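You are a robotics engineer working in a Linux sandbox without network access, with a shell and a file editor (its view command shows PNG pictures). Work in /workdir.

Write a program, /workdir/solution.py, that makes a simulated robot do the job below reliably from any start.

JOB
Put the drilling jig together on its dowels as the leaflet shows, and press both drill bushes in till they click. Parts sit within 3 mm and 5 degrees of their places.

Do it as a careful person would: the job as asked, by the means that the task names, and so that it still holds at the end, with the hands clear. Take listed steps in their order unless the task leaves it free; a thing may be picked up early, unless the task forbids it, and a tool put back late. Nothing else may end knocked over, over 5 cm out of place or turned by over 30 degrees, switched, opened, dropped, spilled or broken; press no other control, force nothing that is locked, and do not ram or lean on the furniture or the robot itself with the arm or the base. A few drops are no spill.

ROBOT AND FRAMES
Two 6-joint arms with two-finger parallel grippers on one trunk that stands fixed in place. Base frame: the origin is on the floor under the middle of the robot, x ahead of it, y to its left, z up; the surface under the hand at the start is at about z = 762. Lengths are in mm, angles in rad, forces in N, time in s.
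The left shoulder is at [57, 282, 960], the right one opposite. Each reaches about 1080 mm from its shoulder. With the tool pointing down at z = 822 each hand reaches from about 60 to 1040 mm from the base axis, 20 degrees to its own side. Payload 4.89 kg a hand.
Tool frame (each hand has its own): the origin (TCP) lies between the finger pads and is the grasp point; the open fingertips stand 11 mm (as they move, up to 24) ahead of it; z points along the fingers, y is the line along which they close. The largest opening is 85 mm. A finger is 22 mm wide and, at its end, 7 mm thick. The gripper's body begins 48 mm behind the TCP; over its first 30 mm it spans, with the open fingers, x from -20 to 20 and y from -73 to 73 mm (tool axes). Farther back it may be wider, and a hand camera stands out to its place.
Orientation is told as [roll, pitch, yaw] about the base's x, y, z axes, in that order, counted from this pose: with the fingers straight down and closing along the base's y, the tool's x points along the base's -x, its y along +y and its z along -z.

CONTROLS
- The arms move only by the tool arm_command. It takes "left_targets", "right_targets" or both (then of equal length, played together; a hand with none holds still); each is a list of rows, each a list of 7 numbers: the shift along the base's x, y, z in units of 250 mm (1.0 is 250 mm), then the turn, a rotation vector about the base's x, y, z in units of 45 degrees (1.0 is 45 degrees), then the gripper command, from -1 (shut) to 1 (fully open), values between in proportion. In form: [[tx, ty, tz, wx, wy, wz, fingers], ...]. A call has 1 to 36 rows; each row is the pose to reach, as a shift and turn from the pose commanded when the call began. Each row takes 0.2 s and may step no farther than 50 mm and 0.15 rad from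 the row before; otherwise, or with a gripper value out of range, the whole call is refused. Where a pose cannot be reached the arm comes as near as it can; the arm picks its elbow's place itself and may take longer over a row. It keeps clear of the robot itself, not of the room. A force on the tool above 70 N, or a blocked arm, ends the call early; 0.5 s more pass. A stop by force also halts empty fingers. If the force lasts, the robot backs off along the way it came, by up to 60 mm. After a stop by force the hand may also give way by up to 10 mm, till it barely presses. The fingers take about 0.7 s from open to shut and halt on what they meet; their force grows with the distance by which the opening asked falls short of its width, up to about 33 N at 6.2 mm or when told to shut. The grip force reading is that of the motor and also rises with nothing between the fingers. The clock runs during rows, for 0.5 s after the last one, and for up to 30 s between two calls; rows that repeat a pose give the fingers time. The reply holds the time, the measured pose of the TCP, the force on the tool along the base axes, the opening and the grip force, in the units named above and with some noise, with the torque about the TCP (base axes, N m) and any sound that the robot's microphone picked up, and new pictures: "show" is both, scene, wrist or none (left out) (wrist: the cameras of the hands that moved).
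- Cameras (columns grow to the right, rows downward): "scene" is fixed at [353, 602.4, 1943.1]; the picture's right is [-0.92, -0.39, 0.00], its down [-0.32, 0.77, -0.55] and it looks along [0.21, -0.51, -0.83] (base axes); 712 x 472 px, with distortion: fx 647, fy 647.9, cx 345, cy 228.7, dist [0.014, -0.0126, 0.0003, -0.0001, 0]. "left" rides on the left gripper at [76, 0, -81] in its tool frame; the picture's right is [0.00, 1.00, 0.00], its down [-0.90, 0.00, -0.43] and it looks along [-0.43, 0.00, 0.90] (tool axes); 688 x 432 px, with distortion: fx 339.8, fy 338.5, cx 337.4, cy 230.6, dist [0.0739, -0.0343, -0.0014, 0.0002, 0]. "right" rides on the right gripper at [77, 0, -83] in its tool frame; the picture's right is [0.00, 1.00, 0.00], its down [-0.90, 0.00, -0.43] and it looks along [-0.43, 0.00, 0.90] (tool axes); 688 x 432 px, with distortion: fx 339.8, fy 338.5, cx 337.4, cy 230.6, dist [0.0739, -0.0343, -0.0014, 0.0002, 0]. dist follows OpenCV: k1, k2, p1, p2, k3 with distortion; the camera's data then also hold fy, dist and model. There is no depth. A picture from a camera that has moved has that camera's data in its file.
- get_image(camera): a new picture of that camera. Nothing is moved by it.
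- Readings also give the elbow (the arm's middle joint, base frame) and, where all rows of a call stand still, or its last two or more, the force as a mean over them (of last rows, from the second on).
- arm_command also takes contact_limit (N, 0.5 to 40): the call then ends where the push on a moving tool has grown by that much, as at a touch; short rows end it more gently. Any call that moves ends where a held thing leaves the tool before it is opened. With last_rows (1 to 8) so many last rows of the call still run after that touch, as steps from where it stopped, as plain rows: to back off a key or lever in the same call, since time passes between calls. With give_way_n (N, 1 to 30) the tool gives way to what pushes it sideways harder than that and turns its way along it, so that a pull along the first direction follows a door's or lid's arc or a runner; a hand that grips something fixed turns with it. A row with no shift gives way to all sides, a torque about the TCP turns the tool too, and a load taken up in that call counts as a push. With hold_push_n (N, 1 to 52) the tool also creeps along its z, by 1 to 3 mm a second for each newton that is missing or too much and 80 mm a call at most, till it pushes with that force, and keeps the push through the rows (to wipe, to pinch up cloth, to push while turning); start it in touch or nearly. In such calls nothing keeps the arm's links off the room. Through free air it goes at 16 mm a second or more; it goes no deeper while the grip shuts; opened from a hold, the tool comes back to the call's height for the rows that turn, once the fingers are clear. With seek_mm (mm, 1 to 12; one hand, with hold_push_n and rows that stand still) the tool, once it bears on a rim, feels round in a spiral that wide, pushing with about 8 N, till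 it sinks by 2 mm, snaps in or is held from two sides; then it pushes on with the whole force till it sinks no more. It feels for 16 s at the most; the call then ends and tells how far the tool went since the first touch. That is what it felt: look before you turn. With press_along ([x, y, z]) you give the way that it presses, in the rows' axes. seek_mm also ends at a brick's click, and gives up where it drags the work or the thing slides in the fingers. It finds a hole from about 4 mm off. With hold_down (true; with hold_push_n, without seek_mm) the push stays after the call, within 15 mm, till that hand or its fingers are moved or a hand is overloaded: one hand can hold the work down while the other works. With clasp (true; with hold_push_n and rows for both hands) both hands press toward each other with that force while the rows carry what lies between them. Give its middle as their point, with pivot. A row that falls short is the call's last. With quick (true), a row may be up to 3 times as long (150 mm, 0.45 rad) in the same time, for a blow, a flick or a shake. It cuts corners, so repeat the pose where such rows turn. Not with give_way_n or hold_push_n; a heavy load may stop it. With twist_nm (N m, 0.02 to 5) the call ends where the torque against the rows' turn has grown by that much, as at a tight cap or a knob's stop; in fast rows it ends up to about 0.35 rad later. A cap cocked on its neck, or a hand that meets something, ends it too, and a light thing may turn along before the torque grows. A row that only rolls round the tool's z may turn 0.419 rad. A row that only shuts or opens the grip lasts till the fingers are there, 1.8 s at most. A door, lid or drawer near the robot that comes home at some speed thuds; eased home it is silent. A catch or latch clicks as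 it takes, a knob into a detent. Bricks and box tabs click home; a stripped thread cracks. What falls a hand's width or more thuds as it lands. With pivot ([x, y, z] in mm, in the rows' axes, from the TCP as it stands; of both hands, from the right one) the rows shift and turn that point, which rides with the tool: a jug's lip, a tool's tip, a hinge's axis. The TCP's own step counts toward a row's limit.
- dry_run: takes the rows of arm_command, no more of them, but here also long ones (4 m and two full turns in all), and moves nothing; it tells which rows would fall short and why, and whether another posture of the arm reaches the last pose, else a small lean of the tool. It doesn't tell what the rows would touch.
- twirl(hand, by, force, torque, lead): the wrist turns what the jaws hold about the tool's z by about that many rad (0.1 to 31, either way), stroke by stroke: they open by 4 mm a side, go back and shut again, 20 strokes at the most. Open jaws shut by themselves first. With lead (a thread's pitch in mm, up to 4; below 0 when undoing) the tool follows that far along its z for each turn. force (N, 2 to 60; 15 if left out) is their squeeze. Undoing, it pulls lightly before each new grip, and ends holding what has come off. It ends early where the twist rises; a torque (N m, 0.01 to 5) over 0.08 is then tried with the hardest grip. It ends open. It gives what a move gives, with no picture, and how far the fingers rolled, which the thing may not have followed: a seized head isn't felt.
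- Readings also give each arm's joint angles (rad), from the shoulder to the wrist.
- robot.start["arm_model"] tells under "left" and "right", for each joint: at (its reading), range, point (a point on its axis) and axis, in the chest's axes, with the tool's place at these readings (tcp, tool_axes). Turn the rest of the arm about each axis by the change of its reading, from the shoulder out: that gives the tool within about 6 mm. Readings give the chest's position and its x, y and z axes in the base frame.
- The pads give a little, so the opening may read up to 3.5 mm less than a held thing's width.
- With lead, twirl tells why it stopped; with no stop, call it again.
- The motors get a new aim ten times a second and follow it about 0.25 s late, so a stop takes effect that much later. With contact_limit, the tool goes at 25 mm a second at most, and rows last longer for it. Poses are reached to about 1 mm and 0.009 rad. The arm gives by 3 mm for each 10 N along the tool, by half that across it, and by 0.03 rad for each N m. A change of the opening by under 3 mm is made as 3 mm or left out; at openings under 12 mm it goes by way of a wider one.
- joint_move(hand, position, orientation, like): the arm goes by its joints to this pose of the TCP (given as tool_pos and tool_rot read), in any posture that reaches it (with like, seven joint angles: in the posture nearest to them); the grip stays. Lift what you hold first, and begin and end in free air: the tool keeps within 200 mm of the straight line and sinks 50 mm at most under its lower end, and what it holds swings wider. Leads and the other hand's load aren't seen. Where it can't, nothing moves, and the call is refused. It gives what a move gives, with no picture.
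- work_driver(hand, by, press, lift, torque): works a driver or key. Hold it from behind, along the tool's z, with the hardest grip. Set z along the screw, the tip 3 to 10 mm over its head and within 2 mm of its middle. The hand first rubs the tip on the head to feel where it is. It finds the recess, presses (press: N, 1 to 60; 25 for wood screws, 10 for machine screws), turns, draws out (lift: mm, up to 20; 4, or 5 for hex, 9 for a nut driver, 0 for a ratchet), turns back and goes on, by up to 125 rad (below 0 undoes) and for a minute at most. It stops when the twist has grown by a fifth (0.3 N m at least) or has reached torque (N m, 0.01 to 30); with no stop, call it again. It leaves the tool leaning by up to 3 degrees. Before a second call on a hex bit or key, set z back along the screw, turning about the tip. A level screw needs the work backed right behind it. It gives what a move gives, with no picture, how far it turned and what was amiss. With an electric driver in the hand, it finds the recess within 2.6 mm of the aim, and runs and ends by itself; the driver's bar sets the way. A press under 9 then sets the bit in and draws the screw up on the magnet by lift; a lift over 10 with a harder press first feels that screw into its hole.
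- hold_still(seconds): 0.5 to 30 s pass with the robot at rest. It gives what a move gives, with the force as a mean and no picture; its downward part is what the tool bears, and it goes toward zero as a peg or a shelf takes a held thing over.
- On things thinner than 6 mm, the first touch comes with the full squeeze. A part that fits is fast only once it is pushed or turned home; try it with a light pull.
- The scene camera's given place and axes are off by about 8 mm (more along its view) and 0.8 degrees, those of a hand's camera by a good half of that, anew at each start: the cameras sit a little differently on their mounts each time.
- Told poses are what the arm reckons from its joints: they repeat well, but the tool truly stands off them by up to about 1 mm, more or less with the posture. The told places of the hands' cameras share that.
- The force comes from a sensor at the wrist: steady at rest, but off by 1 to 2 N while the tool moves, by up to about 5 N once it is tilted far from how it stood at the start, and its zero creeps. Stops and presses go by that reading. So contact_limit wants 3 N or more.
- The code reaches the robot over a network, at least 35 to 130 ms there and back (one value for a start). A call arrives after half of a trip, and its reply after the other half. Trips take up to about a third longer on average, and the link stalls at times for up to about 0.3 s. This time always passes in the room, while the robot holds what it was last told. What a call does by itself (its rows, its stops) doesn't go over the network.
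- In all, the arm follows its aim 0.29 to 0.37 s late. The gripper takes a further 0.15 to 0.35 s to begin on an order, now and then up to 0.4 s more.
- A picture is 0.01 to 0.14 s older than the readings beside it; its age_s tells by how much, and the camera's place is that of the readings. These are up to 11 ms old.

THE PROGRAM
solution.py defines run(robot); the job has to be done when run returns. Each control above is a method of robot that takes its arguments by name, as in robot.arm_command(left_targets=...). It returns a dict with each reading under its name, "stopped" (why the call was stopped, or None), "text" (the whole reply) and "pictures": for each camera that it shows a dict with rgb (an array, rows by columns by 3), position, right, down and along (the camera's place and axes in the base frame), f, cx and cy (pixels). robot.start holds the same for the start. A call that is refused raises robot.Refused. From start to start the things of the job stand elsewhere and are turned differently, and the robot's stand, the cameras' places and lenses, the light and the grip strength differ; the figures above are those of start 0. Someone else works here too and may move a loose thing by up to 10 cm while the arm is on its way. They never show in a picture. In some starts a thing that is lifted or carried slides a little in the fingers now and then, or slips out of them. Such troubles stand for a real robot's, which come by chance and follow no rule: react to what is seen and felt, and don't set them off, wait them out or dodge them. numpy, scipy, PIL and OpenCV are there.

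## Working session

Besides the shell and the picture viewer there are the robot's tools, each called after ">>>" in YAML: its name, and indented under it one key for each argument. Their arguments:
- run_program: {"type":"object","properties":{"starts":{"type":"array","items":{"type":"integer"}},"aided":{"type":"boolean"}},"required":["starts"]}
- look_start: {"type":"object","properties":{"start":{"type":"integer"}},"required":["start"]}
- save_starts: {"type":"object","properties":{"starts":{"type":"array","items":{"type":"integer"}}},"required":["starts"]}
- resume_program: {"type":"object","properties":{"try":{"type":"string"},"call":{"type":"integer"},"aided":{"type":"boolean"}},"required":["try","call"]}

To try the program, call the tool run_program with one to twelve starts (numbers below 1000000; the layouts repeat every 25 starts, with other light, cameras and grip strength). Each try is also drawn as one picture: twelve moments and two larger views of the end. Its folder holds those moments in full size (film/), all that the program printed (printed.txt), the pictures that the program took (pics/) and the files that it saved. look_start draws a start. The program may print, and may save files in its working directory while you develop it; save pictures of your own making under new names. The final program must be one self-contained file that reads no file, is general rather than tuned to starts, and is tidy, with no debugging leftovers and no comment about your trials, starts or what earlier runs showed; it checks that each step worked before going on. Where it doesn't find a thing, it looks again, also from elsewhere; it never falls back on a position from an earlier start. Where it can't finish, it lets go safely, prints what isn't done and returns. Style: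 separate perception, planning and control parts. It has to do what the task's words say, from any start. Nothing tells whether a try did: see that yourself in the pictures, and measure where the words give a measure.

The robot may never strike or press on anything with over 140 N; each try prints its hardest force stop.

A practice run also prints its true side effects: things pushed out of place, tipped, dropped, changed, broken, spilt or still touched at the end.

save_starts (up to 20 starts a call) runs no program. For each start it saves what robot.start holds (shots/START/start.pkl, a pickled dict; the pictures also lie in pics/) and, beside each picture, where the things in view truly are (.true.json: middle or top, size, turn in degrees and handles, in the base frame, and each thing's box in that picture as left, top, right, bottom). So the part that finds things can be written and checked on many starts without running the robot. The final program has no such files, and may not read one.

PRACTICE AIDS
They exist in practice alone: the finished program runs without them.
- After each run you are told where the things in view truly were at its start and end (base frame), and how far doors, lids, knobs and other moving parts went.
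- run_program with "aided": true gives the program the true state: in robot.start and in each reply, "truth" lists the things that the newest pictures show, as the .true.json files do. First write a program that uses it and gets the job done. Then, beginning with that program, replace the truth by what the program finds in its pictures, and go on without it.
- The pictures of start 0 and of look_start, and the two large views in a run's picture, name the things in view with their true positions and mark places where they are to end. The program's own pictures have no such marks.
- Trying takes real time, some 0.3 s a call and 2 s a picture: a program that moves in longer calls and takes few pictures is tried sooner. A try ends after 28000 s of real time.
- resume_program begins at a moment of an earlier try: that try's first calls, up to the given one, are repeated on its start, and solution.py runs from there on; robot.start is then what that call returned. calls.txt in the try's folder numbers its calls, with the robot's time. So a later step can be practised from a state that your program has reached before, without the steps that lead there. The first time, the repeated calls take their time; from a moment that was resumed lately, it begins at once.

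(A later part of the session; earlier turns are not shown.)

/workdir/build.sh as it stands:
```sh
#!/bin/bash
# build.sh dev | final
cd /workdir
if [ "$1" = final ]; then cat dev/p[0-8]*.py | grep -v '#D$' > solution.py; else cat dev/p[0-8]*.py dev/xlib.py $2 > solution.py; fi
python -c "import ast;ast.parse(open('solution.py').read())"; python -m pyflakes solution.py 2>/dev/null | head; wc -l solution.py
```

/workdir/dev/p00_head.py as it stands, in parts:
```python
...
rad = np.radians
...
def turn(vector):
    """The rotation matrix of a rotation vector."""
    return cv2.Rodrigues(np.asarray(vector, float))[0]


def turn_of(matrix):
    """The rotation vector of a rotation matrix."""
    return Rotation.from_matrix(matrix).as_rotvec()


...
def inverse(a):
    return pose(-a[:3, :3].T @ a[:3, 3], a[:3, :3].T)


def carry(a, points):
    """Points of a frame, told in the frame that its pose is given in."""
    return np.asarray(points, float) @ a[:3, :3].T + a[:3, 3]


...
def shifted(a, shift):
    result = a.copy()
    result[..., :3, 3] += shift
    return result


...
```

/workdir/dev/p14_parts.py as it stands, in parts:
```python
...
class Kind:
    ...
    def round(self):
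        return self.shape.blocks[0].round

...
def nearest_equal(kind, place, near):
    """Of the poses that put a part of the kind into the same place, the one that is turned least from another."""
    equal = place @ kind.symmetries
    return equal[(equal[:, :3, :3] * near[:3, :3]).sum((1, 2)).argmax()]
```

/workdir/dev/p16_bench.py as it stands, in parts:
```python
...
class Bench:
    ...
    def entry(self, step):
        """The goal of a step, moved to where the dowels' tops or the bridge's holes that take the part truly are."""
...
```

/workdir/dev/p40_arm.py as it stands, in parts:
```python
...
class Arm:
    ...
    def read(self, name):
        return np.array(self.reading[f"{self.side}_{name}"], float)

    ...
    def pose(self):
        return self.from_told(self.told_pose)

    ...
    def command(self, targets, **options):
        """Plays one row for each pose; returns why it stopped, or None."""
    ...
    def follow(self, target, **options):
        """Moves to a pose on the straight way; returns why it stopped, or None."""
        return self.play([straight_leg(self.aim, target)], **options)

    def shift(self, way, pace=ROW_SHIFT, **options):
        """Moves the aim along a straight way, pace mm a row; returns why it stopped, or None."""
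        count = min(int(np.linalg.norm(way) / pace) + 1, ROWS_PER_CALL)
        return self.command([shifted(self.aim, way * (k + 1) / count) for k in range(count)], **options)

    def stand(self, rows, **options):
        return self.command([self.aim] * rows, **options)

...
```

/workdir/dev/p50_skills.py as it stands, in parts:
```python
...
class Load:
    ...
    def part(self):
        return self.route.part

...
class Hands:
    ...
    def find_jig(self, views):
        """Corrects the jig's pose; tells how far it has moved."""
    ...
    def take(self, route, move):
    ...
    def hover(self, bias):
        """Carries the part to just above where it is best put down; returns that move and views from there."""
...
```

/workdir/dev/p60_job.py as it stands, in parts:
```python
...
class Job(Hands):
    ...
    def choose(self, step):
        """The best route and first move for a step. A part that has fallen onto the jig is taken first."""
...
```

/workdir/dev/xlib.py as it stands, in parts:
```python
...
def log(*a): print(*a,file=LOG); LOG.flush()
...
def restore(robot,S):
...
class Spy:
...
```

```bash
cd /workdir && for s in 8 9 10 11; do echo "== STEP $s"; for d in runs/01[56]_start*; do awk -v s="STEP $s " -v d=$(basename $d) 'index($0,"STEP ")==1{on=index($0,s)==1} on&&/held sup/{h=$0} on&&/down h/{sub(/^ +/,"",h); print d, substr(h,6,200), "|", $0}' $d/log.txt | sed 's/  */ /g; s/home True//' | cut -c1-190; done; done
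```

```text
== STEP 8
015_start26 sup 0.68 n 108 [ 0.6 0.0 0.3 -0.3] TRUE[-0.8 -1.3 0.3] T0  lean 0 | down h -0.4 [ 0.0 -0.2] F [-1.6 -1.1 6.2] TRUE[ 0.5 -0.1 0.0] T0
015_start30 sup 0.71 n 184 [-0.4 0.0 -0.0 -0.0] TRUE[-0.0 0.3 -0.0] T0  lean 15 | down h -0.1 [0.0 0.3] F [-2.3 -0.1 4.8] TRUE[ 0.4 -0.9 0.0] T0
015_start32 sup 0.81 n 220 [-0.2 -0.0 0.6 -0.1] TRUE[-0.3 1.1 0.1] T0  lean 30 | down h -0.2 [-0.2 0.2] F [-1.7 -0.4 5.5] TRUE[-0.7 0.7 0.0] T0
015_start33 sup 0.78 n 108 [ 0.3 0.1 0.7 -0.3] TRUE[ 0.0 -1.3 0.8] T0  lean 0 | down h -0.2 [0.4 0.2] F [-1.2 0.7 4.5] TRUE[ 1.5 -0.9 0.0] T0
015_start37 sup 0.74 n 148 [-0.4 -0.1 1.0 -0.3] TRUE[-0.2 -0.8 0.4] T0  lean 15 | down h 35.4 [ 1.1 -0.1] F [-0.5 -0.3 1.5] LIM TRUE[-0.2 -1.9 37.0] T5
015_start41 sup 0.72 n 98 [ 0.5 -0.1 0.3 -0.0] TRUE[-0.4 -0.9 -0.5] T0  lean 0 | down h 0.0 [ 0.2 -0.1] F [-2.4 -1.3 6.5] TRUE[-0.5 1.1 0.0] T0
015_start43 sup 0.59 n 170 [ 0.1 -0.0 -0.0 0.1] TRUE[-0.2 -0.5 1.0] T0  lean 30 | down h -0.4 [0.1 0.1] F [1.0 1.8 2.4] TRUE[0.4 0.8 0.0] T0
015_start44 sup 0.66 n 100 [0.2 0.1 0.4 0.0] TRUE[-0.5 -0.5 0.3] T180  lean 0 | down h -0.4 [0.7 0.3] F [2.1 1.1 4.7] TRUE[-0.7 1.1 0.0] T180
016_start27 sup 0.68 n 142 [-0.0 -0.0 -0.1 0.0] TRUE[0.2 0.2 0.4] T0  lean 15 | down h 0.0 [ 0.3 -0.2] F [-2.0 0.4 2.8] TRUE[ 1.0 -0.3 0.0] T0
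016_start28 sup 0.65 n 104 [-0.3 0.1 0.2 -0.1] TRUE[ 0.2 -1.0 0.3] T0  lean 0 | down h 33.4 [ 1.4 -0.8] F [-0.1 0.2 0.2] LIM TRUE[ 0.5 -4.2 34.0] T7
016_start29 sup 0.78 n 112 [ 0.1 -0.0 0.3 -0.0] TRUE[ 0.0 -0.1 0.1] T0  lean 0 | down h -0.4 [ 0.0 -0.4] F [-0.1 -0.0 3.5] TRUE[ 0.6 -1.0 0.0] T0
016_start35 sup 0.76 n 104 [-0.0 0.0 -1.6 0.3] TRUE[0.2 0.6 1.5] T0  lean 0 | down h -0.7 [0.5 0.1] F [1.2 1.6 2.9] TRUE[ 0.4 -0.6 0.0] T0
016_start38 sup 0.72 n 212 [-0.4 0.0 0.0 0.2] TRUE[ 0.9 -0.4 0.2] T1  lean 16 | down h 0.1 [0.2 0.7] F [2.0 3.7 4.7] TRUE[-0.6 0.1 1.0] T1
016_start40 sup 0.76 n 108 [-0.2 0.0 1.0 -0.0] TRUE[-0.5 -0.0 0.1] T0  lean 0 | down h -0.3 [ 0.8 -0.3] F [-1.6 0.9 5.0] TRUE[0.6 0.0 0.0] T0
016_start47 sup 0.67 n 128 [-0.2 -0.1 -0.4 -0.4] TRUE[0.9 1.0 0.6] T1  lean 16 | down h -0.3 [-0.2 -0.2] F [-1.7 -0.9 3.1] TRUE[ 0.5 -0.1 0.0] T0
016_start48 sup 0.63 n 124 [-0.2 0.0 -0.3 -0.2] TRUE[ 0.3 -0.2 0.3] T1  lean 16 | down h -0.6 [ 1.0 -0.1] F [2.1 1.0 2.8] TRUE[-0.4 -1.0 1.0] T0
016_start58 sup 0.76 n 104 [-0.5 0.2 0.6 -0.1] TRUE[-0.3 -0.1 0.6] T1  lean 0 | down h -0.4 [0.4 0.0] F [-1.1 0.6 4.7] TRUE[-0.5 0.0 0.0] T0
016_start75 sup 0.80 n 86 [-0.4 0.0 0.5 -0.0] TRUE[-0.7 -0.7 0.7] T0  lean 0 | down h -0.3 [-0.5 -0.1] F [-0.6 0.5 0.8] LIM TRUE[ 1.4 -1.0 0.0] T0
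== STEP 9
015_start26 sup 0.96 n 224 [ 0.2 -0.0 0.5 -0.1] TRUE[ 0.3 -0.2 0.8] T0  lean 30 | down h 0.1 [ 0.0 -0.2] F [ 0.5 -4.5 5.1] TRUE[0.4 1.1 0.0] T0
015_start30 sup 0.90 n 212 [-0.4 -0.0 0.3 -0.4] TRUE[-0.5 0.7 0.5] T0  lean 0 | down h -0.2 [ 0.2 -0.1] F [-0.2 0.3 4.8] TRUE[0.2 0.4 0.0] T0
015_start32 sup 0.94 n 212 [-0.0 -0.1 0.3 -0.4] TRUE[-0.4 0.1 0.5] T0  lean 0 | down h -0.3 [ 0.4 -0.3] F [-0.3 -0.1 4.7] TRUE[-0.6 0.1 0.0] T0
015_start33 sup 0.89 n 204 [-0.0 -0.1 0.2 -0.4] TRUE[ 0.6 -0.6 -0.2] T1  lean 0 | down h -0.6 [-0.3 -0.2] F [-1.1 -0.2 4.3] TRUE[ 0.5 -0.9 0.0] T0
015_start37 sup 0.92 n 202 [-0.2 -0.1 0.3 -0.1] TRUE[-0.4 1.2 0.5] T0  lean 0 | down h -0.2 [-0.1 -0.3] F [-1.2 1.5 5.7] TRUE[-0.7 1.3 0.0] T0
015_start41 sup 0.91 n 204 [ 0.3 -0.1 0.3 -0.2] TRUE[-0.6 1.2 0.4] T0  lean 0 | down h 0.0 [-0.4 -0.5] F [-1.5 0.7 7.0] TRUE[0.3 0.1 0.0] T0
015_start43 sup 0.93 n 180 [ 0.1 -0.0 0.2 0.1] TRUE[0.2 0.2 0.2] T0  lean 15 | down h -0.4 [ 0.2 -0.5] F [0.6 2.0 5.4] TRUE[0.3 0.1 0.0] T0
015_start44 sup 0.91 n 200 [ 0.2 -0.1 -0.1 -0.1] TRUE[ 0.7 1.1 -0.4] T1  lean 0 | down h 0.0 [ 0.6 -0.1] F [-0.2 0.9 5.2] TRUE[0.2 0.2 0.0] T1
016_start27 sup 0.89 n 210 [-0.5 -0.1 -0.1 -0.3] TRUE[ 0.5 0.1 -0.1] T1  lean 0 | down h 0.0 [-0.5 -0.1] F [-5.8 1.2 6.5] TRUE[0.3 0.2 0.0] T0
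016_start29 sup 0.94 n 208 [-0.4 -0.0 0.0 -0.1] TRUE[-0.1 0.1 -0.3] T0  lean 0 | down h -0.3 [-0.2 -0.6] F [-0.8 1.0 4.7] TRUE[ 0.4 -0.2 0.0] T0
016_start35 sup 0.91 n 196 [-0.0 -0.2 0.1 -0.2] TRUE[ 0.6 1.0 -0.4] T1  lean 0 | down h 0.3 [-0.3 -0.3] F [-0.3 1.0 1.5] LIM TRUE[-1.1 0.4 0.0] T0
016_start38 sup 0.95 n 226 [-0.5 -0.0 0.3 -0.3] TRUE[ 0.1 0.6 -0.2] T0  lean 15 | down h 41.8 [ 0.0 -0.3] F [-0.8 -0.1 0.1] LIM TRUE[ 0.3 -0.1 42.0] T0
016_start40 sup 0.91 n 192 [ 0.7 -0.1 0.2 -0.1] TRUE[0.6 0.6 0.0] T0  lean 0 | down h -0.6 [ 0.0 -0.3] F [-1.3 1.0 6.1] TRUE[0.3 0.1 0.0] T0
016_start47 sup 0.90 n 200 [ 0.4 -0.2 -0.3 -0.2] TRUE[0.9 0.4 0.4] T1  lean 0 | down h 41.6 [-0.2 -0.4] F [-0.0 -1.2 -0.9] LIM TRUE[ 1.2 0.3 42.0] T1
016_start48 sup 0.83 n 200 [-1.0 -0.0 -0.0 -0.2] TRUE[ 0.3 -0.3 -0.2] T1  lean 0 | down h 43.5 [1.0 0.9] F [-0.1 -0.6 1.2] LIM TRUE[-0.4 -0.9 44.0] T1
016_start48 sup 0.83 n 200 [-1.0 -0.0 -0.0 -0.2] TRUE[ 0.3 -0.3 -0.2] T1  lean 0 | down h -0.4 [0.9 0.3] F [2.4 2.0 3.2] TRUE[-0.4 -0.9 0.0] T0
016_start58 sup 0.92 n 204 [-0.4 -0.0 0.2 -0.3] TRUE[-0.5 0.8 -0.1] T0  lean 0 | down h 0.0 [ 0.1 -0.1] F [-0.3 -0.7 3.0] TRUE[0.4 0.1 0.0] T0
016_start75 sup 0.90 n 162 [-0.2 0.0 0.1 -0.1] TRUE[ 1.1 -0.5 -0.1] T0  lean 0 | down h -0.2 [-0.1 -0.1] F [-1.6 -0.5 4.9] TRUE[ 0.3 -1.2 0.0] T0
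== STEP 10
015_start26 sup 0.91 n 200 [ 1.2 0.0 0.3 -0.3] TRUE[-0.3 0.3 0.5] T0  lean 0 | down h -0.1 [ 0.2 -0.1] F [-1.7 -0.8 5.2] TRUE[0.6 0.0 0.0] T0
015_start30 sup 0.93 n 200 [-0.8 -0.0 0.1 0.0] TRUE[ 0.1 0.4 -0.2] T0  lean 0 | down h -0.0 [0.5 0.3] F [-1.4 -0.3 4.2] TRUE[0.6 0.3 0.0] T0
015_start32 sup 0.93 n 198 [-0.3 0.0 0.5 -0.2] TRUE[-1.1 -0.1 0.7] T0  lean 0 | down h -0.7 [0.2 0.0] F [-0.5 -0.2 5.4] TRUE[-0.2 -0.0 0.0] T0
015_start33 sup 0.89 n 204 [-0.0 0.1 0.3 -0.4] TRUE[0.3 0.2 0.7] T1  lean 0 | down h -0.2 [0.5 0.0] F [-2.4 0.6 6.9] TRUE[0.7 0.1 0.0] T0
015_start37 sup 0.93 n 204 [-0.2 0.0 0.8 -0.2] TRUE[-0.2 -0.0 0.4] T0  lean 0 | down h -0.8 [0.5 0.2] F [-1.5 -0.6 3.6] TRUE[-0.3 0.9 0.0] T0
015_start41 sup 0.90 n 198 [-0.7 0.0 -0.1 -0.4] TRUE[-0.6 0.8 0.3] T1  lean 0 | down h 0.1 [ 0.4 -0.5] F [-3.7 0.7 7.0] TRUE[0.6 0.1 0.0] T0
015_start43 sup 0.91 n 204 [-0.6 0.1 -2.3 -0.3] TRUE[-0.5 0.1 0.7] T1  lean 0 | down h -0.4 [0.5 0.0] F [0.7 1.6 4.9] TRUE[-0.4 0.1 0.0] T0
015_start44 sup 0.91 n 202 [-0.1 0.0 0.1 -0.1] TRUE[ 0.3 0.3 -0.0] T0  lean 15 | down h -0.2 [0.4 0.3] F [-2.6 0.4 7.3] TRUE[0.1 0.4 0.0] T0
016_start27 sup 0.92 n 204 [-0.3 -0.0 0.7 -0.3] TRUE[0.2 0.3 0.4] T0  lean 15 | down h -0.3 [ 0.5 -0.2] F [-0.2 0.1 4.3] TRUE[-0.2 0.8 0.0] T0
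016_start29 sup 0.91 n 202 [-0.1 0.1 0.1 -0.2] TRUE[ 0.2 -0.2 0.3] T179  lean 0 | down h 41.8 [ 0.5 -0.3] F [ 0.6 -0.1 -0.3] LIM TRUE[ 0.3 -0.1 42.0] T179
016_start35 sup 0.88 n 182 [-0.1 0.0 0.2 -0.4] TRUE[-0.3 0.6 0.1] T1  lean 15 | down h 0.1 [0.2 0.1] F [-4.2 1.3 8.0] TRUE[-0.5 0.2 0.0] T0
016_start38 sup 0.90 n 200 [ 0.3 -0.0 0.3 0.1] TRUE[-1.0 -0.1 0.4] T1  lean 0 | down h -0.3 [ 0.7 -0.2] F [-0.1 -0.1 3.9] TRUE[0.1 0.1 0.0] T0
016_start40 sup 0.90 n 186 [ 0.3 0.1 0.9 -0.2] TRUE[0.4 0.2 0.3] T0  lean 0 | down h -0.9 [ 0.0 -0.3] F [-1.9 1.1 5.5] TRUE[ 0.3 -0.1 0.0] T0
016_start47 sup 0.91 n 204 [-0.2 0.0 -0.2 -0.1] TRUE[-1.3 -0.6 0.9] T0  lean 0 | down h -0.4 [0.3 0.1] F [-1.2 -0.2 4.8] TRUE[-0.9 0.2 0.0] T0
016_start48 sup 0.91 n 204 [-0.3 -0.0 0.4 -0.0] TRUE[-0.9 -0.1 0.1] T0  lean 15 | down h -0.4 [0.5 0.0] F [1.8 2.2 6.5] TRUE[-1.2 -0.3 0.0] T0
016_start58 sup 0.91 n 200 [-1.0 0.1 0.3 -0.3] TRUE[-1.1 0.4 0.1] T0  lean 0 | down h -0.1 [0.3 0.2] F [-2.6 -0.2 7.3] TRUE[-0.3 1.0 0.0] T0
016_start75 sup 0.90 n 202 [-0.2 0.0 0.3 -0.4] TRUE[ 0.1 -0.0 0.9] T0  lean 0 | down h -0.3 [0.3 0.2] F [0.0 0.4 4.7] TRUE[-0.3 -0.0 0.0] T0
== STEP 11
015_start26 sup 0.73 n 308 [-0.3 -0.1 -0.4 0.1] TRUE[ 0.4 0.4 -0.4] T1  lean 0 | down h 0.4 [0.3 0.3] F [-1.4 -2.0 6.2] TRUE[0.0 1.0 0.0] T0
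015_start30 sup 0.71 n 308 [-1.1 -0.0 0.2 -0.0] TRUE[-0.3 0.2 0.0] T0  lean 0 | down h -0.4 [0.0 0.1] F [ 0.4 -1.0 3.3] TRUE[-0.2 0.2 0.0] T0
015_start32 sup 0.72 n 282 [-1.3 0.1 0.3 -0.3] TRUE[-0.1 -0.5 -0.1] T0  lean 0 | down h -0.3 [ 0.2 -0.2] F [-0.7 -1.1 3.7] TRUE[ 0.0 -0.2 0.0] T0
015_start33 sup 0.72 n 312 [-0.1 -0.0 0.1 0.0] TRUE[ 0.3 1.2 -0.1] T1  lean 0 | down h -0.1 [0.2 0.1] F [-0.6 -0.4 5.5] TRUE[1.2 1.0 0.0] T0
015_start37 sup 0.74 n 308 [-0.1 -0.0 0.6 -0.1] TRUE[-0.6 0.6 0.1] T0  lean 0 | down h -0.7 [0.6 0.1] F [ 0.1 -1.8 3.0] TRUE[0.3 1.1 0.0] T0
015_start41 sup 0.74 n 308 [-0.5 -0.0 0.0 -0.3] TRUE[-0.7 1.1 -0.2] T0  lean 0 | down h 0.2 [0.2 0.0] F [-2.0 0.1 5.4] TRUE[-0.1 1.0 0.0] T0
015_start43 sup 0.81 n 308 [ 0.9 -0.0 -0.0 -0.1] TRUE[-0.3 0.0 -0.3] T0  lean 15 | down h -0.3 [-0.1 -0.3] F [1.4 0.2 3.3] TRUE[-1.1 -0.1 0.0] T0
015_start44 sup 0.86 n 308 [ 0.5 -0.1 0.3 0.0] TRUE[-0.8 0.3 0.0] T1  lean 15 | down h -0.4 [ 0.4 -0.0] F [-0.6 0.3 3.0] TRUE[-0.1 0.2 0.0] T1
016_start27 sup 0.79 n 308 [ 0.1 -0.0 0.4 0.0] TRUE[ 0.6 -0.1 0.3] T0  lean 15 | down h -0.3 [ 0.3 -0.2] F [0.4 1.3 3.6] TRUE[1.1 0.9 0.0] T0
016_start29 sup 0.74 n 312 [-0.3 0.0 0.3 -0.2] TRUE[-0.4 1.2 -0.3] T1  lean 0 | down h -0.2 [0.4 0.2] F [-0.3 -1.1 3.3] TRUE[0.2 0.8 0.0] T0
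016_start35 sup 0.91 n 312 [ 0.0 0.0 -0.0 0.0] TRUE[-0.3 0.7 -0.2] T0  lean 31 | down h -0.0 [ 0.5 -0.2] F [-0.2 -0.0 4.0] TRUE[-1.1 0.2 0.0] T0
016_start38 sup 0.94 n 312 [-1.0 0.2 0.1 -0.0] TRUE[-0.3 0.2 -0.1] T0  lean 30 | down h 1.1 [-0.2 -0.4] F [0.8 0.2 5.6] TRUE[-1.1 0.0 1.0] T0
016_start40 sup 0.76 n 308 [ 0.1 -0.0 -0.1 -0.1] TRUE[-1.0 -0.1 -0.1] T0  lean 15 | down h -0.2 [0.2 0.3] F [-0.5 -0.1 4.9] TRUE[-0.0 1.1 0.0] T0
016_start47 sup 0.83 n 312 [-0.5 -0.0 -0.1 0.1] TRUE[-0.5 -0.1 0.7] T0  lean 15 | down h 12.7 [-0.3 0.2] F [-0.3 -0.6 1.2] LIM TRUE[-0.2 0.3 13.0] T0
016_start48 sup 0.72 n 284 [ 0.7 -0.0 0.8 0.2] TRUE[-0.9 -1.0 0.9] T0  lean 0 | down h -0.6 [-0.0 0.0] F [ 0.2 -1.2 3.0] TRUE[-0.8 -0.9 0.0] T0
016_start58 sup 0.72 n 300 [-0.2 -0.0 0.1 -0.1] TRUE[-1.3 0.9 -0.2] T0  lean 0 | down h -0.2 [0.7 0.2] F [ 1.4 -1.4 4.2] TRUE[0.0 1.0 0.0] T0
016_start75 sup 0.73 n 280 [-0.1 0.1 0.1 -0.4] TRUE[-0.0 -0.0 0.6] T0  lean 0 | down h -0.2 [0.0 0.4] F [0.5 1.1 2.3] TRUE[-0.0 -0.2 0.0] T0
```

```bash
cd /workdir && cat dev/xlib.py; cat tmp/lib.py | head -80; cat tmp/resume.py
```

```text
import pickle,time,traceback
np.set_printoptions(precision=1,suppress=True,linewidth=200,floatmode='fixed')
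LOG=open('log.txt','w'); DEG=np.array([1,1,1,57.3,57.3,57.3])
def log(*a): print(*a,file=LOG); LOG.flush()
SAVED=open('views.pkl','wb'); import resource
def keep(tag,view,**kw):
    kw['items']=[((a.blocks and [(b.place,b.half,b.round) for b in a.blocks],a.edges) if isinstance(a,Shape) else a,p) for a,p in kw.get('items',[])]
    pickle.dump(dict(tag=tag,raw=view.raw,focal=view.focal,centre=view.centre,lens=view.lens,tool=view.tool,place=view.place,gap=view.gap,cast=view.cast,**kw),SAVED); SAVED.flush()
def said(arm):
    L=[l for l in arm.reading['text'].splitlines() if not l.startswith(('left_','right_','chest','time_s','left joints','right joints','hardest'))]
    return ' '.join('LIM' if 'as much as was asked' in l else 'went'+l.split('touch:')[1] if 'first touch:' in l else l.split('): ')[-1].split(';')[0][:90] for l in L)
def truth_error(arm,kind,place):
    """true place less the given one, both relative to the base as this arm has it"""
    T=arm.robot.truth
    if not T: return ''
    o=arm.robot.base
    c=[t for t in T if t['name'].endswith(kind.name)]
    if not c or o is None: return ''
    p=carry(inverse(JOB[0].bench.base),place[:3,3]); R=turn(-Z*rad(o[1]+90))
    t=min(c,key=lambda t:np.linalg.norm(R@(t['centre']-o[0])-p))
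    return f"TRUE{R@(t['centre']-o[0])-p} T{t['tilt']}"
JOB=[]; SNAPS={}; RESUME=None
def snapshot(job,step,tries):
    troubled=job.troubled
    P=job.bench.parts; L=job.load
    SNAPS[step,tries]=pickle.dumps(dict(call=job.robot.calls,step=step,tries=tries,troubled=troubled,base=job.bench.base,focus=job.focus,busy=[job.arms.index(a) for a in job.busy],
        parts=[(p.place,p.step) for p in P],first=[p.place for p in job.first_bench.parts],tbase=job.robot.base,failed=job.bench.failed,
        load=L and (job.arms.index(L.arm),P.index(L.part),L.held,L.width,L.sinking),
        arms=[({k:v for k,v in a.__dict__.items() if k not in('robot','kinematics','reading')},a.kinematics.__dict__) for a in job.arms]))
    pickle.dump(SNAPS,open('snaps.pkl','wb'))
def thaw(d):
    v=View.__new__(View); v.__dict__.update(d); v.raw=cv2.imdecode(d['raw'],1); v.size=np.array(v.raw.shape[1::-1]); v.eye=v.place[:3,3]
    v.fingers=[b.moved(v.tool) for b in finger_blocks(v.gap)]; return v
def restore(robot,S):
    job=Job.__new__(Job); JOB.append(job); job.robot=robot; job.arms=[]; robot.calls=S['call']; robot.base=robot.base or S['tbase']
    for a,k in S['arms']:
        arm=Arm.__new__(Arm); arm.__dict__.update(a); arm.robot=robot; arm.sign=1 if arm.side=='left' else -1; arm.reading=robot.start; arm.kinematics=Kinematics.__new__(Kinematics); arm.kinematics.__dict__.update(k); job.arms.append(arm)
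    job.reaches=[a.kinematics for a in job.arms]; job.bench=Bench(); job.bench.base=S['base']; job.first_bench=Bench(); job.unseen=[]; job.troubled=S['troubled']; job.bench.failed=S.get('failed',[]); job.focus=S['focus']; job.busy=[job.arms[i] for i in S['busy']]
    for p,q,(pl,st),f in zip(job.bench.parts,job.first_bench.parts,S['parts'],S['first']): p.place,p.step,q.place=pl,st,f
    job.first_views=[thaw(d) for d in S.get('views',[])]; L=S['load']
    job.load=L and Load(job.arms[L[0]],Route(job.bench,job.reaches,job.bench.parts[L[1]],S['step']),*L[2:])
    return job
class Spy:
    def __init__(s,r): s.r=r; s.start=r.start; s.Refused=r.Refused; s.now=0; s.truth=None; s.base=None; s.calls=-1; s.note(r.start)
    def note(s,x):
        s.now=x.get('time_s',s.now); s.calls+=1
        for l in x.get('text','').splitlines():
            if 'hardest press' in l and l!=s.__dict__.get('hard'): s.hard=l; log('ARMHIT call',s.calls,l)
            if l.startswith('heard') and 'thud' in l: log('   THUD',l)
        if x.get('truth'):
            s.truth=x['truth']
            for t in s.truth:
                if t['name']=='jig base': s.base=(np.array(t['centre'])+(0,0,12),t['yaw'])
        return x
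    def __getattr__(s,k): return lambda **kw: s.note(getattr(s.r,k)(**kw))
_run,_init=run,Job.__init__
def _init2(self,robot): JOB.append(self); _init(self,robot)
Job.__init__=_init2
def run(robot):
    robot=Spy(robot)
    try:
        if RESUME:
            import base64
            S=pickle.loads(base64.b64decode(RESUME)); job=restore(robot,S)
            job.do_step(S['step'])
            if S['more']: job.work(); job.leave()
        else: _run(robot)
        log('END',robot.now)
    except Exception: log(traceback.format_exc())
    finally: log('MEM',resource.getrusage(0).ru_maxrss//1024)
import glob,pickle,sys,time
for _f in sorted(glob.glob('/workdir/dev/p[0-8]*.py')): exec(compile(open(_f).read(),_f,'exec'))
np.set_printoptions(precision=3,suppress=True,linewidth=170)
def draw(view,items,k=2,crop=None,gamma=.75):
    im=(255*np.clip(view.rgb[:,:,::-1]/255.,0,1)**gamma).astype(np.uint8)
    im=cv2.resize(im,None,fx=k,fy=k,interpolation=cv2.INTER_CUBIC)
    for it in items:
        sh,pl=it[:2]; col=it[2] if len(it)>2 else (0,255,0)
        P=carry(pl,sh.seen_from(carry(inverse(pl),view.eye))[0]) if hasattr(sh,'edges') else carry(pl,sh)
        for u in view.project(P): cv2.circle(im,tuple(((u+.5)*k).astype(int)),1 if k>2 or col[2] else 0,col,-1)
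    if crop is not None:
        c=(view.project(np.array(crop[0],float))*k).astype(int); r=crop[1]*k
        im=cv2.copyMakeBorder(im,2000,2000,2000,2000,0); c+=2000
        im=im[c[1]-r:c[1]+r,c[0]-r:c[0]+r]
    return np.ascontiguousarray(im[::-1,::-1])
def grid(ims,n,path='/workdir/tmp/a.png'):
    ims=list(ims)
    while len(ims)%n: ims.append(ims[0]*0)
    cv2.imwrite(path,np.vstack([np.hstack(ims[i:i+n]) for i in range(0,len(ims),n)]))
def old_views(run,file,calrun):
    out=[]
    for s in pickle.load(open(f'/workdir/runs/{run}/{file}','rb')):
        if isinstance(s,tuple):
            pic=s[0]; side='right' if len(out)<11 else 'left'; gap=85.2
        else: pic,side,gap=s['pic'],s['side'],s['gap']
        m,G,b,M=pickle.load(open(f'/workdir/tmp/mount_{calrun}_{side}.pkl','rb'))
        v=View(pic,inverse(G)@m,told_place(pic)@inverse(M)@G,gap); v.base=b; out.append(v)
    return out
def ortho(v,z,xr,yr,k=4,step=10):
    xs=np.arange(xr[1],xr[0],-1/k); ys=np.arange(yr[1],yr[0],-1/k)
    P=np.stack(np.broadcast_arrays(xs[:,None],ys[None],z),-1)
    im=sample(v.rgb,v.project(carry(v.base,P)))
    im=np.ascontiguousarray((255*(im[:,:,::-1]/255.)**.75).astype(np.uint8))
    for x in range(-400,400,step):
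        for y in range(-500,500,step):
            cv2.circle(im,(int((yr[1]-y)*k),int((xr[1]-x)*k)),2 if x%50==0 and y%50==0 else 1,(255,0,0) if x%50==0 and y%50==0 else (0,0,0),-1)
    return im
def all_pickles(path):
    out=[]; f=open(path,'rb')
    while True:
        try: x=pickle.load(f)
        except Exception: return out
        out+=x if isinstance(x,list) else [x]
def load_views(run):
    out=[]
    for s in all_pickles(f'/workdir/runs/{run}/views.pkl'):
        v=View.__new__(View)
        if 'rgb' in s:
            r=s.pop('rgb'); r=r.astype(np.float32)/(256 if r.dtype==np.uint16 else 1); s['raw']=r+(r-cv2.GaussianBlur(r,(0,0),.7))*1.3
        v.__dict__.update(s); v.size=np.array(v.raw.shape[1::-1]); v.eye=v.place[:3,3]
        v.fingers=[] if v.gap is None else [b.moved(v.tool) for b in finger_blocks(v.gap)]; out.append(v)
    return out
import json
def start_of(s): return pickle.load(open(f'/workdir/shots/{s%25}/start.pkl','rb'))
def truth_of(s):
    seen={}
    for c in ('scene','left','right'):
        for x in json.load(open(f'/workdir/shots/{s%25}/pics/000_{c}.true.json'))['things']: seen[(x['name'],tuple(x['centre']))]=x
    dw=np.array([x['centre'] for x in seen.values() if 'dowel' in x['name']])
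    return np.array([dw[:,0].max(),dw[:,1].max()-280,798]),list(seen.values())
KINDS={k.name:k for k in (PAD,DOWEL,FENCE,GUIDE,STOP,BRIDGE,BUSH)}; KINDS['long dowel']=DOWEL
def true_pose(x,o):
    k=KINDS[x['name']]; c=np.array(x['centre'])-o; yaw=rad(x['yaw']); t=x['tilt']
    if k is BRIDGE: yaw+=np.pi/2
    R=turn(Z*yaw)
    if k.round: R=R@turn(Y*rad(t))
    elif t==90: R=R@ON_SIDE
    elif t:
        n=unit((c-np.clip(c,(-115,-310,-99),(185,310,99))))
        R=turn(np.cross(Z,n)*rad(t))@R
    return k,pose(c,R)
def true_parts(s):
    o,L=truth_of(s); return [true_pose(x,o)+(x['tilt'],) for x in L if x['name'] in KINDS]
DS=[50,51,53,54,55,57,60,63,65,69,72,73]
def survey_views(s):
    V=load_views(f'007_start{s}')
    for k in (0,8):
        for v in V[k:k+8]: v.cast=(0,0)
        c=colour_cast(V[k:k+4])
        for v in V[k:k+8]: v.cast=c; v.__dict__.pop('colours',None)
# resume.py RUN STEP TRY [more] : builds solution.py that goes on from that snapshot
import sys,pickle,base64,os,cv2
run,step,tries=sys.argv[1],int(sys.argv[2]),int(sys.argv[3])
S=pickle.loads(pickle.load(open(f'/workdir/runs/{run}/snaps.pkl','rb'))[step,tries]); S['more']=len(sys.argv)>4
f=open(f'/workdir/runs/{run}/views.pkl','rb'); V=pickle.load(f); V=V[:8] if isinstance(V,list) else [V]+[pickle.load(f) for _ in range(7)]
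S['views']=[dict({k:x for k,x in v.items() if k!='rgb'},raw=cv2.imencode('.jpg',v.get('raw',v.get('rgb')),[1,90])[1].ravel()) for v in V] if all(v['tag']=='survey' for v in V) else []
open('/workdir/tmp/res.py','w').write(f"RESUME='{base64.b64encode(pickle.dumps(S)).decode()}'\n")
os.system('/workdir/build.sh dev /workdir/tmp/res.py'); print('call',S['call'])
```

```bash
cd /workdir && cp -r dev dev_bak3 && cat > dev/e7.py <<'EOF'

def run(robot):
    import base64
    robot=Spy(robot)
    try:
        S=pickle.loads(base64.b64decode(RESUME)); job=restore(robot,S); step=S['step']
        route,move=job.choose(step); job.take(route,move)
        np.set_printoptions(precision=2)
        for ex,ey,eyaw in [(0,0,0),(1.2,0,0),(0,0,0.9),(0,1.3,0),(1,0,0.8),(2.5,0,0),(-1.2,0,0)]:
            move,views=job.hover(0)
            load,arm,kind=job.load,job.load.arm,job.load.part.kind
            job.find_jig(views)
            goal=nearest_equal(kind,job.bench.entry(step),move.place)
            g=pose(goal[:3,3]+(ex,ey,0),turn(Z*rad(eyaw))@goal[:3,:3])
            tool=g@inverse(load.held)
            arm.follow(shifted(tool,Z*(kind.depth+5))); arm.follow(shifted(tool,Z*(kind.depth+2.5))); arm.stand(3)
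            R=arm.kinematics.origin[:3,:3]
            F0,M0=arm.force,arm.read('moment')@R
            log('TRY',ex,ey,eyaw,'F0',F0,'M0',M0)
            for h in (1.5,0.5,-0.5,-1.5,-2.5,-3.5,-4.5):
                arm.command([shifted(tool,Z*(kind.depth+h))]*3)
                F,M=arm.force-F0,(arm.read('moment')@R-M0)*1000
                P=load.place; M=M+np.cross(arm.pose[:3,3]-carry(P,-15*Z),F)
                f,m=F@P[:3,:3],M@P[:3,:3]; a=80
                log(f'  {h:4.1f} h {P[2,3]-goal[2,3]-kind.depth:4.1f} xy',P[:2,3]-goal[:2,3],f'yaw {turn_of(P[:3,:3]@goal[:3,:3].T)[2]*57.3:.2f}','f',f,'m',m.round(),f'V {f[2]/2-m[1]/2/a:.1f} {f[2]/2+m[1]/2/a:.1f} L {f[1]/2+m[2]/2/a:.1f} {f[1]/2-m[2]/2/a:.1f}')
            arm.shift(Z*12,pace=2); arm.shift(Z*15)
    except Exception: log(traceback.format_exc())
EOF
sed -i "s#os.system('/workdir/build.sh dev /workdir/tmp/res.py')#open('/workdir/tmp/res.py','a').write(open(os.environ['X']).read() if 'X' in os.environ else ''); os.system('/workdir/build.sh dev /workdir/tmp/res.py')#" tmp/resume.py && X=dev/e7.py python tmp/resume.py 016_start28 8 0; sed -n 366,372p runs/016_start28/calls.txt | cut -c1-200
```

```text
2353 solution.py
call 368
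366 569.2 s arm_command
367 570.1 s arm_command
368 570.2 s get_image
369 574.8 s arm_command
370 578.7 s arm_command
371 579.6 s arm_command
372 579.9 s get_image
```

>>> resume_program:
  try: "016_start28"
  call: 368
  aided: true

```text
start 28: the program ran to its end; ended at 742 s after 134 calls; force stops 0; side effects: jig fence is still touched; picture: runs/017_start28/film.png
truly, at the start (base frame, mm): backing pad middle [1012.0, -411.0, 780.0], turned -118.0 degrees; backing pad middle [819.0, -314.0, 784.0], turned 95.0 degrees; long dowel middle [760.0, 160.0, 804.0], turned -90.0 degrees; long dowel middle [760.0, 118.0, 804.0], turned -90.0 degrees; long dowel middle [760.0, 76.0, 804.0], turned -90.0 degrees; long dowel middle [815.0, 160.0, 804.0], turned -90.0 degrees; long dowel middle [815.0, 118.0, 804.0], turned -90.0 degrees; long dowel middle [815.0, 76.0, 804.0], turned -90.0 degrees; long fence middle [940.0, -306.0, 789.0], turned 96.0 degrees; short guide middle [957.0, 55.0, 789.0], turned -107.0 degrees; end stop middle [687.0, -35.0, 786.0], turned 131.0 degrees; bush bridge middle [713.0, -249.0, 780.0], turned 5.0 degrees; drill bush middle [653.0, -327.0, 772.0], turned -51.0 degrees; drill bush middle [774.0, -341.0, 784.0], turned 95.0 degrees; jig base middle [815.0, -120.0, 786.0], turned -90.0 degrees
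truly, at the end (base frame, mm): backing pad middle [815.0, -51.0, 800.0], turned -90.0 degrees; backing pad middle [815.0, -205.0, 800.0], turned -90.0 degrees; long dowel middle [848.0, 3.0, 812.0], turned -90.0 degrees; long dowel middle [847.0, -50.0, 812.0], turned -148.0 degrees; long dowel middle [848.0, -211.0, 812.0], turned -147.0 degrees; long dowel middle [782.0, -110.0, 812.0], turned -45.0 degrees; long dowel middle [782.0, -51.0, 812.0], turned -30.0 degrees; long dowel middle [783.0, 3.0, 812.0], turned -106.0 degrees; long fence middle [845.0, -132.0, 879.0], turned -90.0 degrees; short guide middle [957.0, 55.0, 789.0], turned -107.0 degrees; end stop middle [687.0, -35.0, 786.0], turned 131.0 degrees; bush bridge middle [713.0, -249.0, 780.0], turned 5.0 degrees; drill bush middle [653.0, -327.0, 772.0], turned -51.0 degrees; drill bush middle [774.0, -341.0, 784.0], turned 95.0 degrees; jig base middle [815.0, -120.0, 786.0], turned -90.0 degrees; drilling jig board middle [850.0, -120.0, 778.0], turned -90.0 degrees
truly, parts that move: extraction switch turns from 0 (shut) to 90 (open) degrees: 0 at the start, 0 to 0 on the way, 0 at the end; drill power switch turns from 0 (shut) to 90 (open) degrees: 0 at the start, 0 to 0 on the way, 0 at the end
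```

```bash
cd /workdir && cut -c1-200 runs/017_start28/log.txt
```

```text
  take long fence right lean 1 skew 0 w 26 cost 0.4 sup 0.87 merit 0.85 [ 1.0  1.3 -0.5  0.1  0.1 -0.1] at [ 125.0 -187.0   -9.0] TRUE[-1.9 -1.0 -0.4] T0
   gap 26.0 F [-0.2  0.2 -0.7] off [ 0.3 -0.1 -0.3  0.2  0.1 -0.1]
   held sup 0.63 n 106 [-0.13  0.15  0.34 -0.18] TRUE[ 0.05 -1.43 -0.28] T0  home True lean 0
   jig sup 0.83 n 239 [ 0.07  0.09 -0.03  0.00 -0.00  0.20]
TRY 0 0 0 F0 [-0.10 -0.00 -1.90] M0 [-0.02 -0.02  0.02]
   1.5 h  1.3 xy [-0.01 -0.29] yaw 0.26 f [-0.40 -0.00 -0.30] m [-0.00 49.00  0.00] V -0.5 0.2 L 0.0 -0.0
   0.5 h  0.4 xy [-0.01  0.01] yaw 0.26 f [-0.30 -0.10 -0.40] m [-10.00  49.00   0.00] V -0.5 0.1 L -0.0 -0.1
  -0.5 h  0.2 xy [0.15 0.41] yaw -0.25 f [-0.70  0.40 -1.30] m [ 59.00 -52.00 -10.00] V -0.3 -1.0 L 0.1 0.3
  -1.5 h -0.3 xy [0.45 0.75] yaw -0.25 f [-0.40  0.90 -2.40] m [ 116.00 -231.00  -10.00] V 0.2 -2.6 L 0.4 0.5
  -2.5 h -1.6 xy [-0.21  0.32] yaw 0.26 f [-0.74  0.28 -3.69] m [  91.00 -291.00   10.00] V -0.0 -3.7 L 0.2 0.1
  -3.5 h -2.3 xy [-0.21  0.63] yaw 0.26 f [-0.54  0.18 -4.00] m [  52.00 -340.00   11.00] V 0.1 -4.1 L 0.2 0.0
  -4.5 h -3.6 xy [0.36 0.31] yaw -0.25 f [-0.23 -0.10 -4.00] m [ -41.00 -369.00  -10.00] V 0.3 -4.3 L -0.1 0.0
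   held sup 0.63 n 104 [ 0.43 -0.05  0.23 -1.06] TRUE[-0.08 -1.02  0.48] T2  home True lean 0
   jig sup 0.84 n 242 [-0.08  0.02  0.05  0.00  0.00  0.04]
TRY 1.2 0 0 F0 [-0.30 -0.00 -1.90] M0 [-0.03 -0.05  0.03]
   1.5 h  1.4 xy [ 1.37 -0.11] yaw 0.19 f [-0.10  0.10  0.10] m [10.00 20.00  0.00] V -0.1 0.2 L 0.0 0.0
   0.5 h  0.5 xy [1.47 0.09] yaw -0.32 f [-0.20  0.00 -0.20] m [ 0.00 29.00 10.00] V -0.3 0.1 L 0.1 -0.1
  -0.5 h -0.1 xy [ 1.37 -0.06] yaw -0.32 f [-0.49  0.00 -1.60] m [  1.00 158.00  10.00] V -1.8 0.2 L 0.1 -0.1
  -1.5 h -0.5 xy [ 1.27 -0.10] yaw -0.32 f [-0.67 -0.09 -3.21] m [ 12.00 307.00  10.00] V -3.5 0.3 L 0.0 -0.1
  -2.5 h -0.9 xy [ 1.63 -0.18] yaw 0.20 f [-0.46 -0.12 -5.10] m [-31.00 377.00  -2.00] V -4.9 -0.2 L -0.1 -0.1
  -3.5 h -2.2 xy [1.63 0.02] yaw 0.20 f [-0.66 -0.02 -4.81] m [-11.00 377.00  18.00] V -4.8 -0.0 L 0.1 -0.1
  -4.5 h -3.5 xy [ 1.93 -0.17] yaw 0.20 f [-0.26 -0.22 -4.90] m [-40.00 338.00   8.00] V -4.6 -0.3 L -0.1 -0.2
   held sup 0.58 n 104 [ 0.53 -0.06 -0.77  0.86] TRUE[ 0.03 -0.61  0.50] T1  home True lean 1
   jig sup 0.89 n 239 [ 0.08 -0.06  0.04  0.00  0.00  0.05]
TRY 0 0 0.9 F0 [-0.30  0.50 -2.50] M0 [-0.08 -0.05  0.02]
   1.5 h  0.8 xy [0.47 0.16] yaw 0.72 f [ 0.20  0.20 -0.30] m [ 40.00 -19.00  -0.00] V -0.0 -0.3 L 0.1 0.1
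   0.5 h  0.6 xy [-0.23 -0.03] yaw 0.72 f [ 0.29  0.00 -1.40] m [  22.00 -109.00    0.00] V -0.0 -1.4 L 0.0 0.0
  -0.5 h  0.6 xy [-0.06  0.14] yaw 0.72 f [ 0.40 -0.19 -4.20] m [  26.00 -351.00   19.00] V 0.1 -4.3 L 0.0 -0.2
  -1.5 h -0.1 xy [-0.17  0.26] yaw 0.72 f [ 0.39 -0.18 -4.60] m [  47.00 -421.00   19.00] V 0.3 -4.9 L 0.0 -0.2
  -2.5 h -2.0 xy [-0.41  0.50] yaw 1.12 f [ 0.67 -0.30 -5.00] m [  60.00 -409.00   11.00] V 0.1 -5.1 L -0.1 -0.2
  -3.5 h -2.8 xy [-0.01 -0.20] yaw 1.12 f [-0.02 -0.51 -4.90] m [   9.00 -323.00   21.00] V -0.4 -4.5 L -0.1 -0.4
  -4.5 h -3.8 xy [-0.25 -0.10] yaw 1.12 f [ 0.38 -0.69 -4.90] m [ -19.00 -372.00   20.00] V -0.1 -4.8 L -0.2 -0.5
   held sup 0.61 n 104 [-0.04  0.04  0.43 -1.18] TRUE[ 0.32 -0.68  0.26] T2  home True lean 1
   jig sup 0.88 n 239 [ 0.12  0.00  0.02  0.00 -0.00  0.01]
TRY 0 1.3 0 F0 [-0.00  0.50 -2.10] M0 [-0.09 -0.02  0.02]
   1.5 h  1.4 xy [0.21 0.95] yaw -0.06 f [0.20 0.10 0.10] m [ 10.00 -39.00 -10.00] V 0.3 -0.2 L -0.0 0.1
   0.5 h  0.6 xy [0.20 1.25] yaw -0.06 f [0.10 0.20 0.00] m [ 19.00 -20.00 -10.00] V 0.1 -0.1 L 0.0 0.2
  -0.5 h -0.2 xy [0.30 1.15] yaw -0.06 f [0.40 0.10 0.10] m [ 10.00 -49.00 -10.00] V 0.4 -0.3 L -0.0 0.1
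  -1.5 h -1.7 xy [0.31 0.95] yaw -0.06 f [0.40 0.60 0.00] m [ 78.00 -49.00  -0.00] V 0.3 -0.3 L 0.3 0.3
  -2.5 h -2.8 xy [0.26 0.94] yaw -0.13 f [0.50 0.70 0.30] m [ 97.00 -68.00 -11.00] V 0.6 -0.3 L 0.3 0.4
  -3.5 h -3.1 xy [0.16 1.06] yaw 0.04 f [0.40 0.70 0.20] m [ 88.00 -58.00 -21.00] V 0.5 -0.3 L 0.2 0.5
  -4.5 h -4.6 xy [-0.04  1.96] yaw 0.04 f [ 0.60  0.60 -0.00] m [ 78.00 -78.00  -1.00] V 0.5 -0.5 L 0.3 0.3
   held sup 0.65 n 104 [ 0.62 -0.03 -0.26 -0.51] TRUE[-0.19  0.15  0.89] T1  home True lean 2
   jig sup 0.87 n 242 [-0.05  0.01  0.03 -0.00  0.00  0.00]
TRY 1 0 0.8 F0 [-0.50  0.50 -1.90] M0 [-0.10 -0.10  0.02]
   1.5 h  1.3 xy [ 0.70 -0.47] yaw 1.02 f [ 0.30 -0.19 -0.10] m [-38.00 -40.00   0.00] V 0.2 -0.3 L -0.1 -0.1
   0.5 h  0.7 xy [1.80 0.13] yaw 1.02 f [0.19 0.20 0.20] m [ 10.00 -39.00 -10.00] V 0.3 -0.1 L 0.0 0.2
  -0.5 h -0.4 xy [ 0.80 -0.27] yaw 1.02 f [ 0.30 -0.49  1.00] m [-77.00 -49.00 -10.00] V 0.8 0.2 L -0.3 -0.2
  -1.5 h -1.4 xy [ 0.63 -0.23] yaw 1.03 f [-0.10  0.10  0.70] m [ -0.00   1.00 -10.00] V 0.3 0.4 L -0.0 0.1
  -2.5 h -2.4 xy [ 1.03 -0.24] yaw 0.92 f [-0.20  0.20  0.50] m [29.00 11.00 -1.00] V 0.2 0.3 L 0.1 0.1
  -3.5 h -3.2 xy [0.58 0.36] yaw 0.51 f [0.30 0.20 0.80] m [ 20.00 -57.00  -0.00] V 0.8 0.0 L 0.1 0.1
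  -4.5 h -4.6 xy [ 0.88 -0.43] yaw 0.51 f [ 0.30 -0.30  0.60] m [-68.00 -49.00 -10.00] V 0.6 -0.0 L -0.2 -0.1
   held sup 0.63 n 104 [ 0.02 -0.02 -0.00 -0.03] TRUE[-0.35 -0.51  0.31] T0  home True lean 2
   jig sup 0.88 n 240 [ 0.05  0.09  0.02 -0.00  0.00 -0.02]
TRY 2.5 0 0 F0 [-0.90  0.40 -2.30] M0 [-0.09 -0.13  0.04]
   1.5 h  1.6 xy [ 2.95 -0.14] yaw -0.00 f [0.10 0.10 0.00] m [ 20.00 -20.00  20.00] V 0.1 -0.1 L 0.2 -0.1
   0.5 h  0.0 xy [ 3.05 -0.14] yaw -0.00 f [0.30 0.00 0.30] m [  0.00 -48.00  10.00] V 0.5 -0.2 L 0.1 -0.1
  -0.5 h  0.1 xy [ 2.02 -0.28] yaw -0.01 f [ 0.10 -0.70 -0.70] m [-107.00   39.00   12.00] V -0.6 -0.1 L -0.3 -0.4
  -1.5 h -0.6 xy [2.79 0.09] yaw -0.01 f [ 0.10 -0.29 -2.60] m [-59.00 196.00  21.00] V -2.5 -0.1 L -0.0 -0.3
  -2.5 h -1.1 xy [ 2.72 -0.07] yaw -0.01 f [-0.28 -0.09 -3.90] m [-70.00 353.00  31.00] V -4.2 0.3 L 0.1 -0.2
  -3.5 h -1.9 xy [2.11 0.23] yaw -0.01 f [-0.18  0.21 -4.40] m [-31.00 342.00  30.00] V -4.3 -0.1 L 0.3 -0.1
  -4.5 h -3.7 xy [1.73 0.24] yaw -0.01 f [-0.28 -0.20 -4.40] m [-80.00 362.00  30.00] V -4.5 0.1 L 0.1 -0.3
   held sup 0.60 n 104 [ 0.03 -0.00 -0.63  1.13] TRUE[-0.42  0.69 -0.11] T2  home True lean 2
   jig sup 0.88 n 240 [-0.01 -0.15  0.02 -0.00 -0.00  0.02]
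TRY -1.2 0 0 F0 [-0.00  0.60 -2.20] M0 [-0.09 -0.02  0.02]
   1.5 h  0.8 xy [-0.94  0.31] yaw 0.14 f [0.40 0.20 0.10] m [ 19.00 -48.00 -10.00] V 0.3 -0.3 L 0.0 0.2
   0.5 h  1.0 xy [-0.84  0.41] yaw 0.14 f [-0.00  0.50  0.10] m [ 58.00 -10.00  -1.00] V 0.1 -0.0 L 0.2 0.3
  -0.5 h -0.1 xy [-0.94 -0.35] yaw 0.14 f [ 0.19  0.60 -1.80] m [  88.00 -131.00    9.00] V -0.1 -1.7 L 0.4 0.2
  -1.5 h -0.6 xy [-0.84  0.20] yaw 0.14 f [-0.04  0.40 -3.40] m [  80.00 -274.00   29.00] V 0.0 -3.4 L 0.4 0.0
  -2.5 h -1.2 xy [-0.97 -0.02] yaw -0.38 f [ 0.27  0.00 -4.30] m [  69.00 -405.00   29.00] V 0.4 -4.7 L 0.2 -0.2
  -3.5 h -2.7 xy [-0.66  0.17] yaw 0.02 f [-0.13 -0.20 -4.60] m [  42.00 -297.00   20.00] V -0.4 -4.2 L 0.0 -0.2
  -4.5 h -3.4 xy [-0.76  0.07] yaw 0.02 f [ 0.37 -0.39 -4.50] m [   3.00 -354.00   10.00] V -0.0 -4.5 L -0.1 -0.3
```

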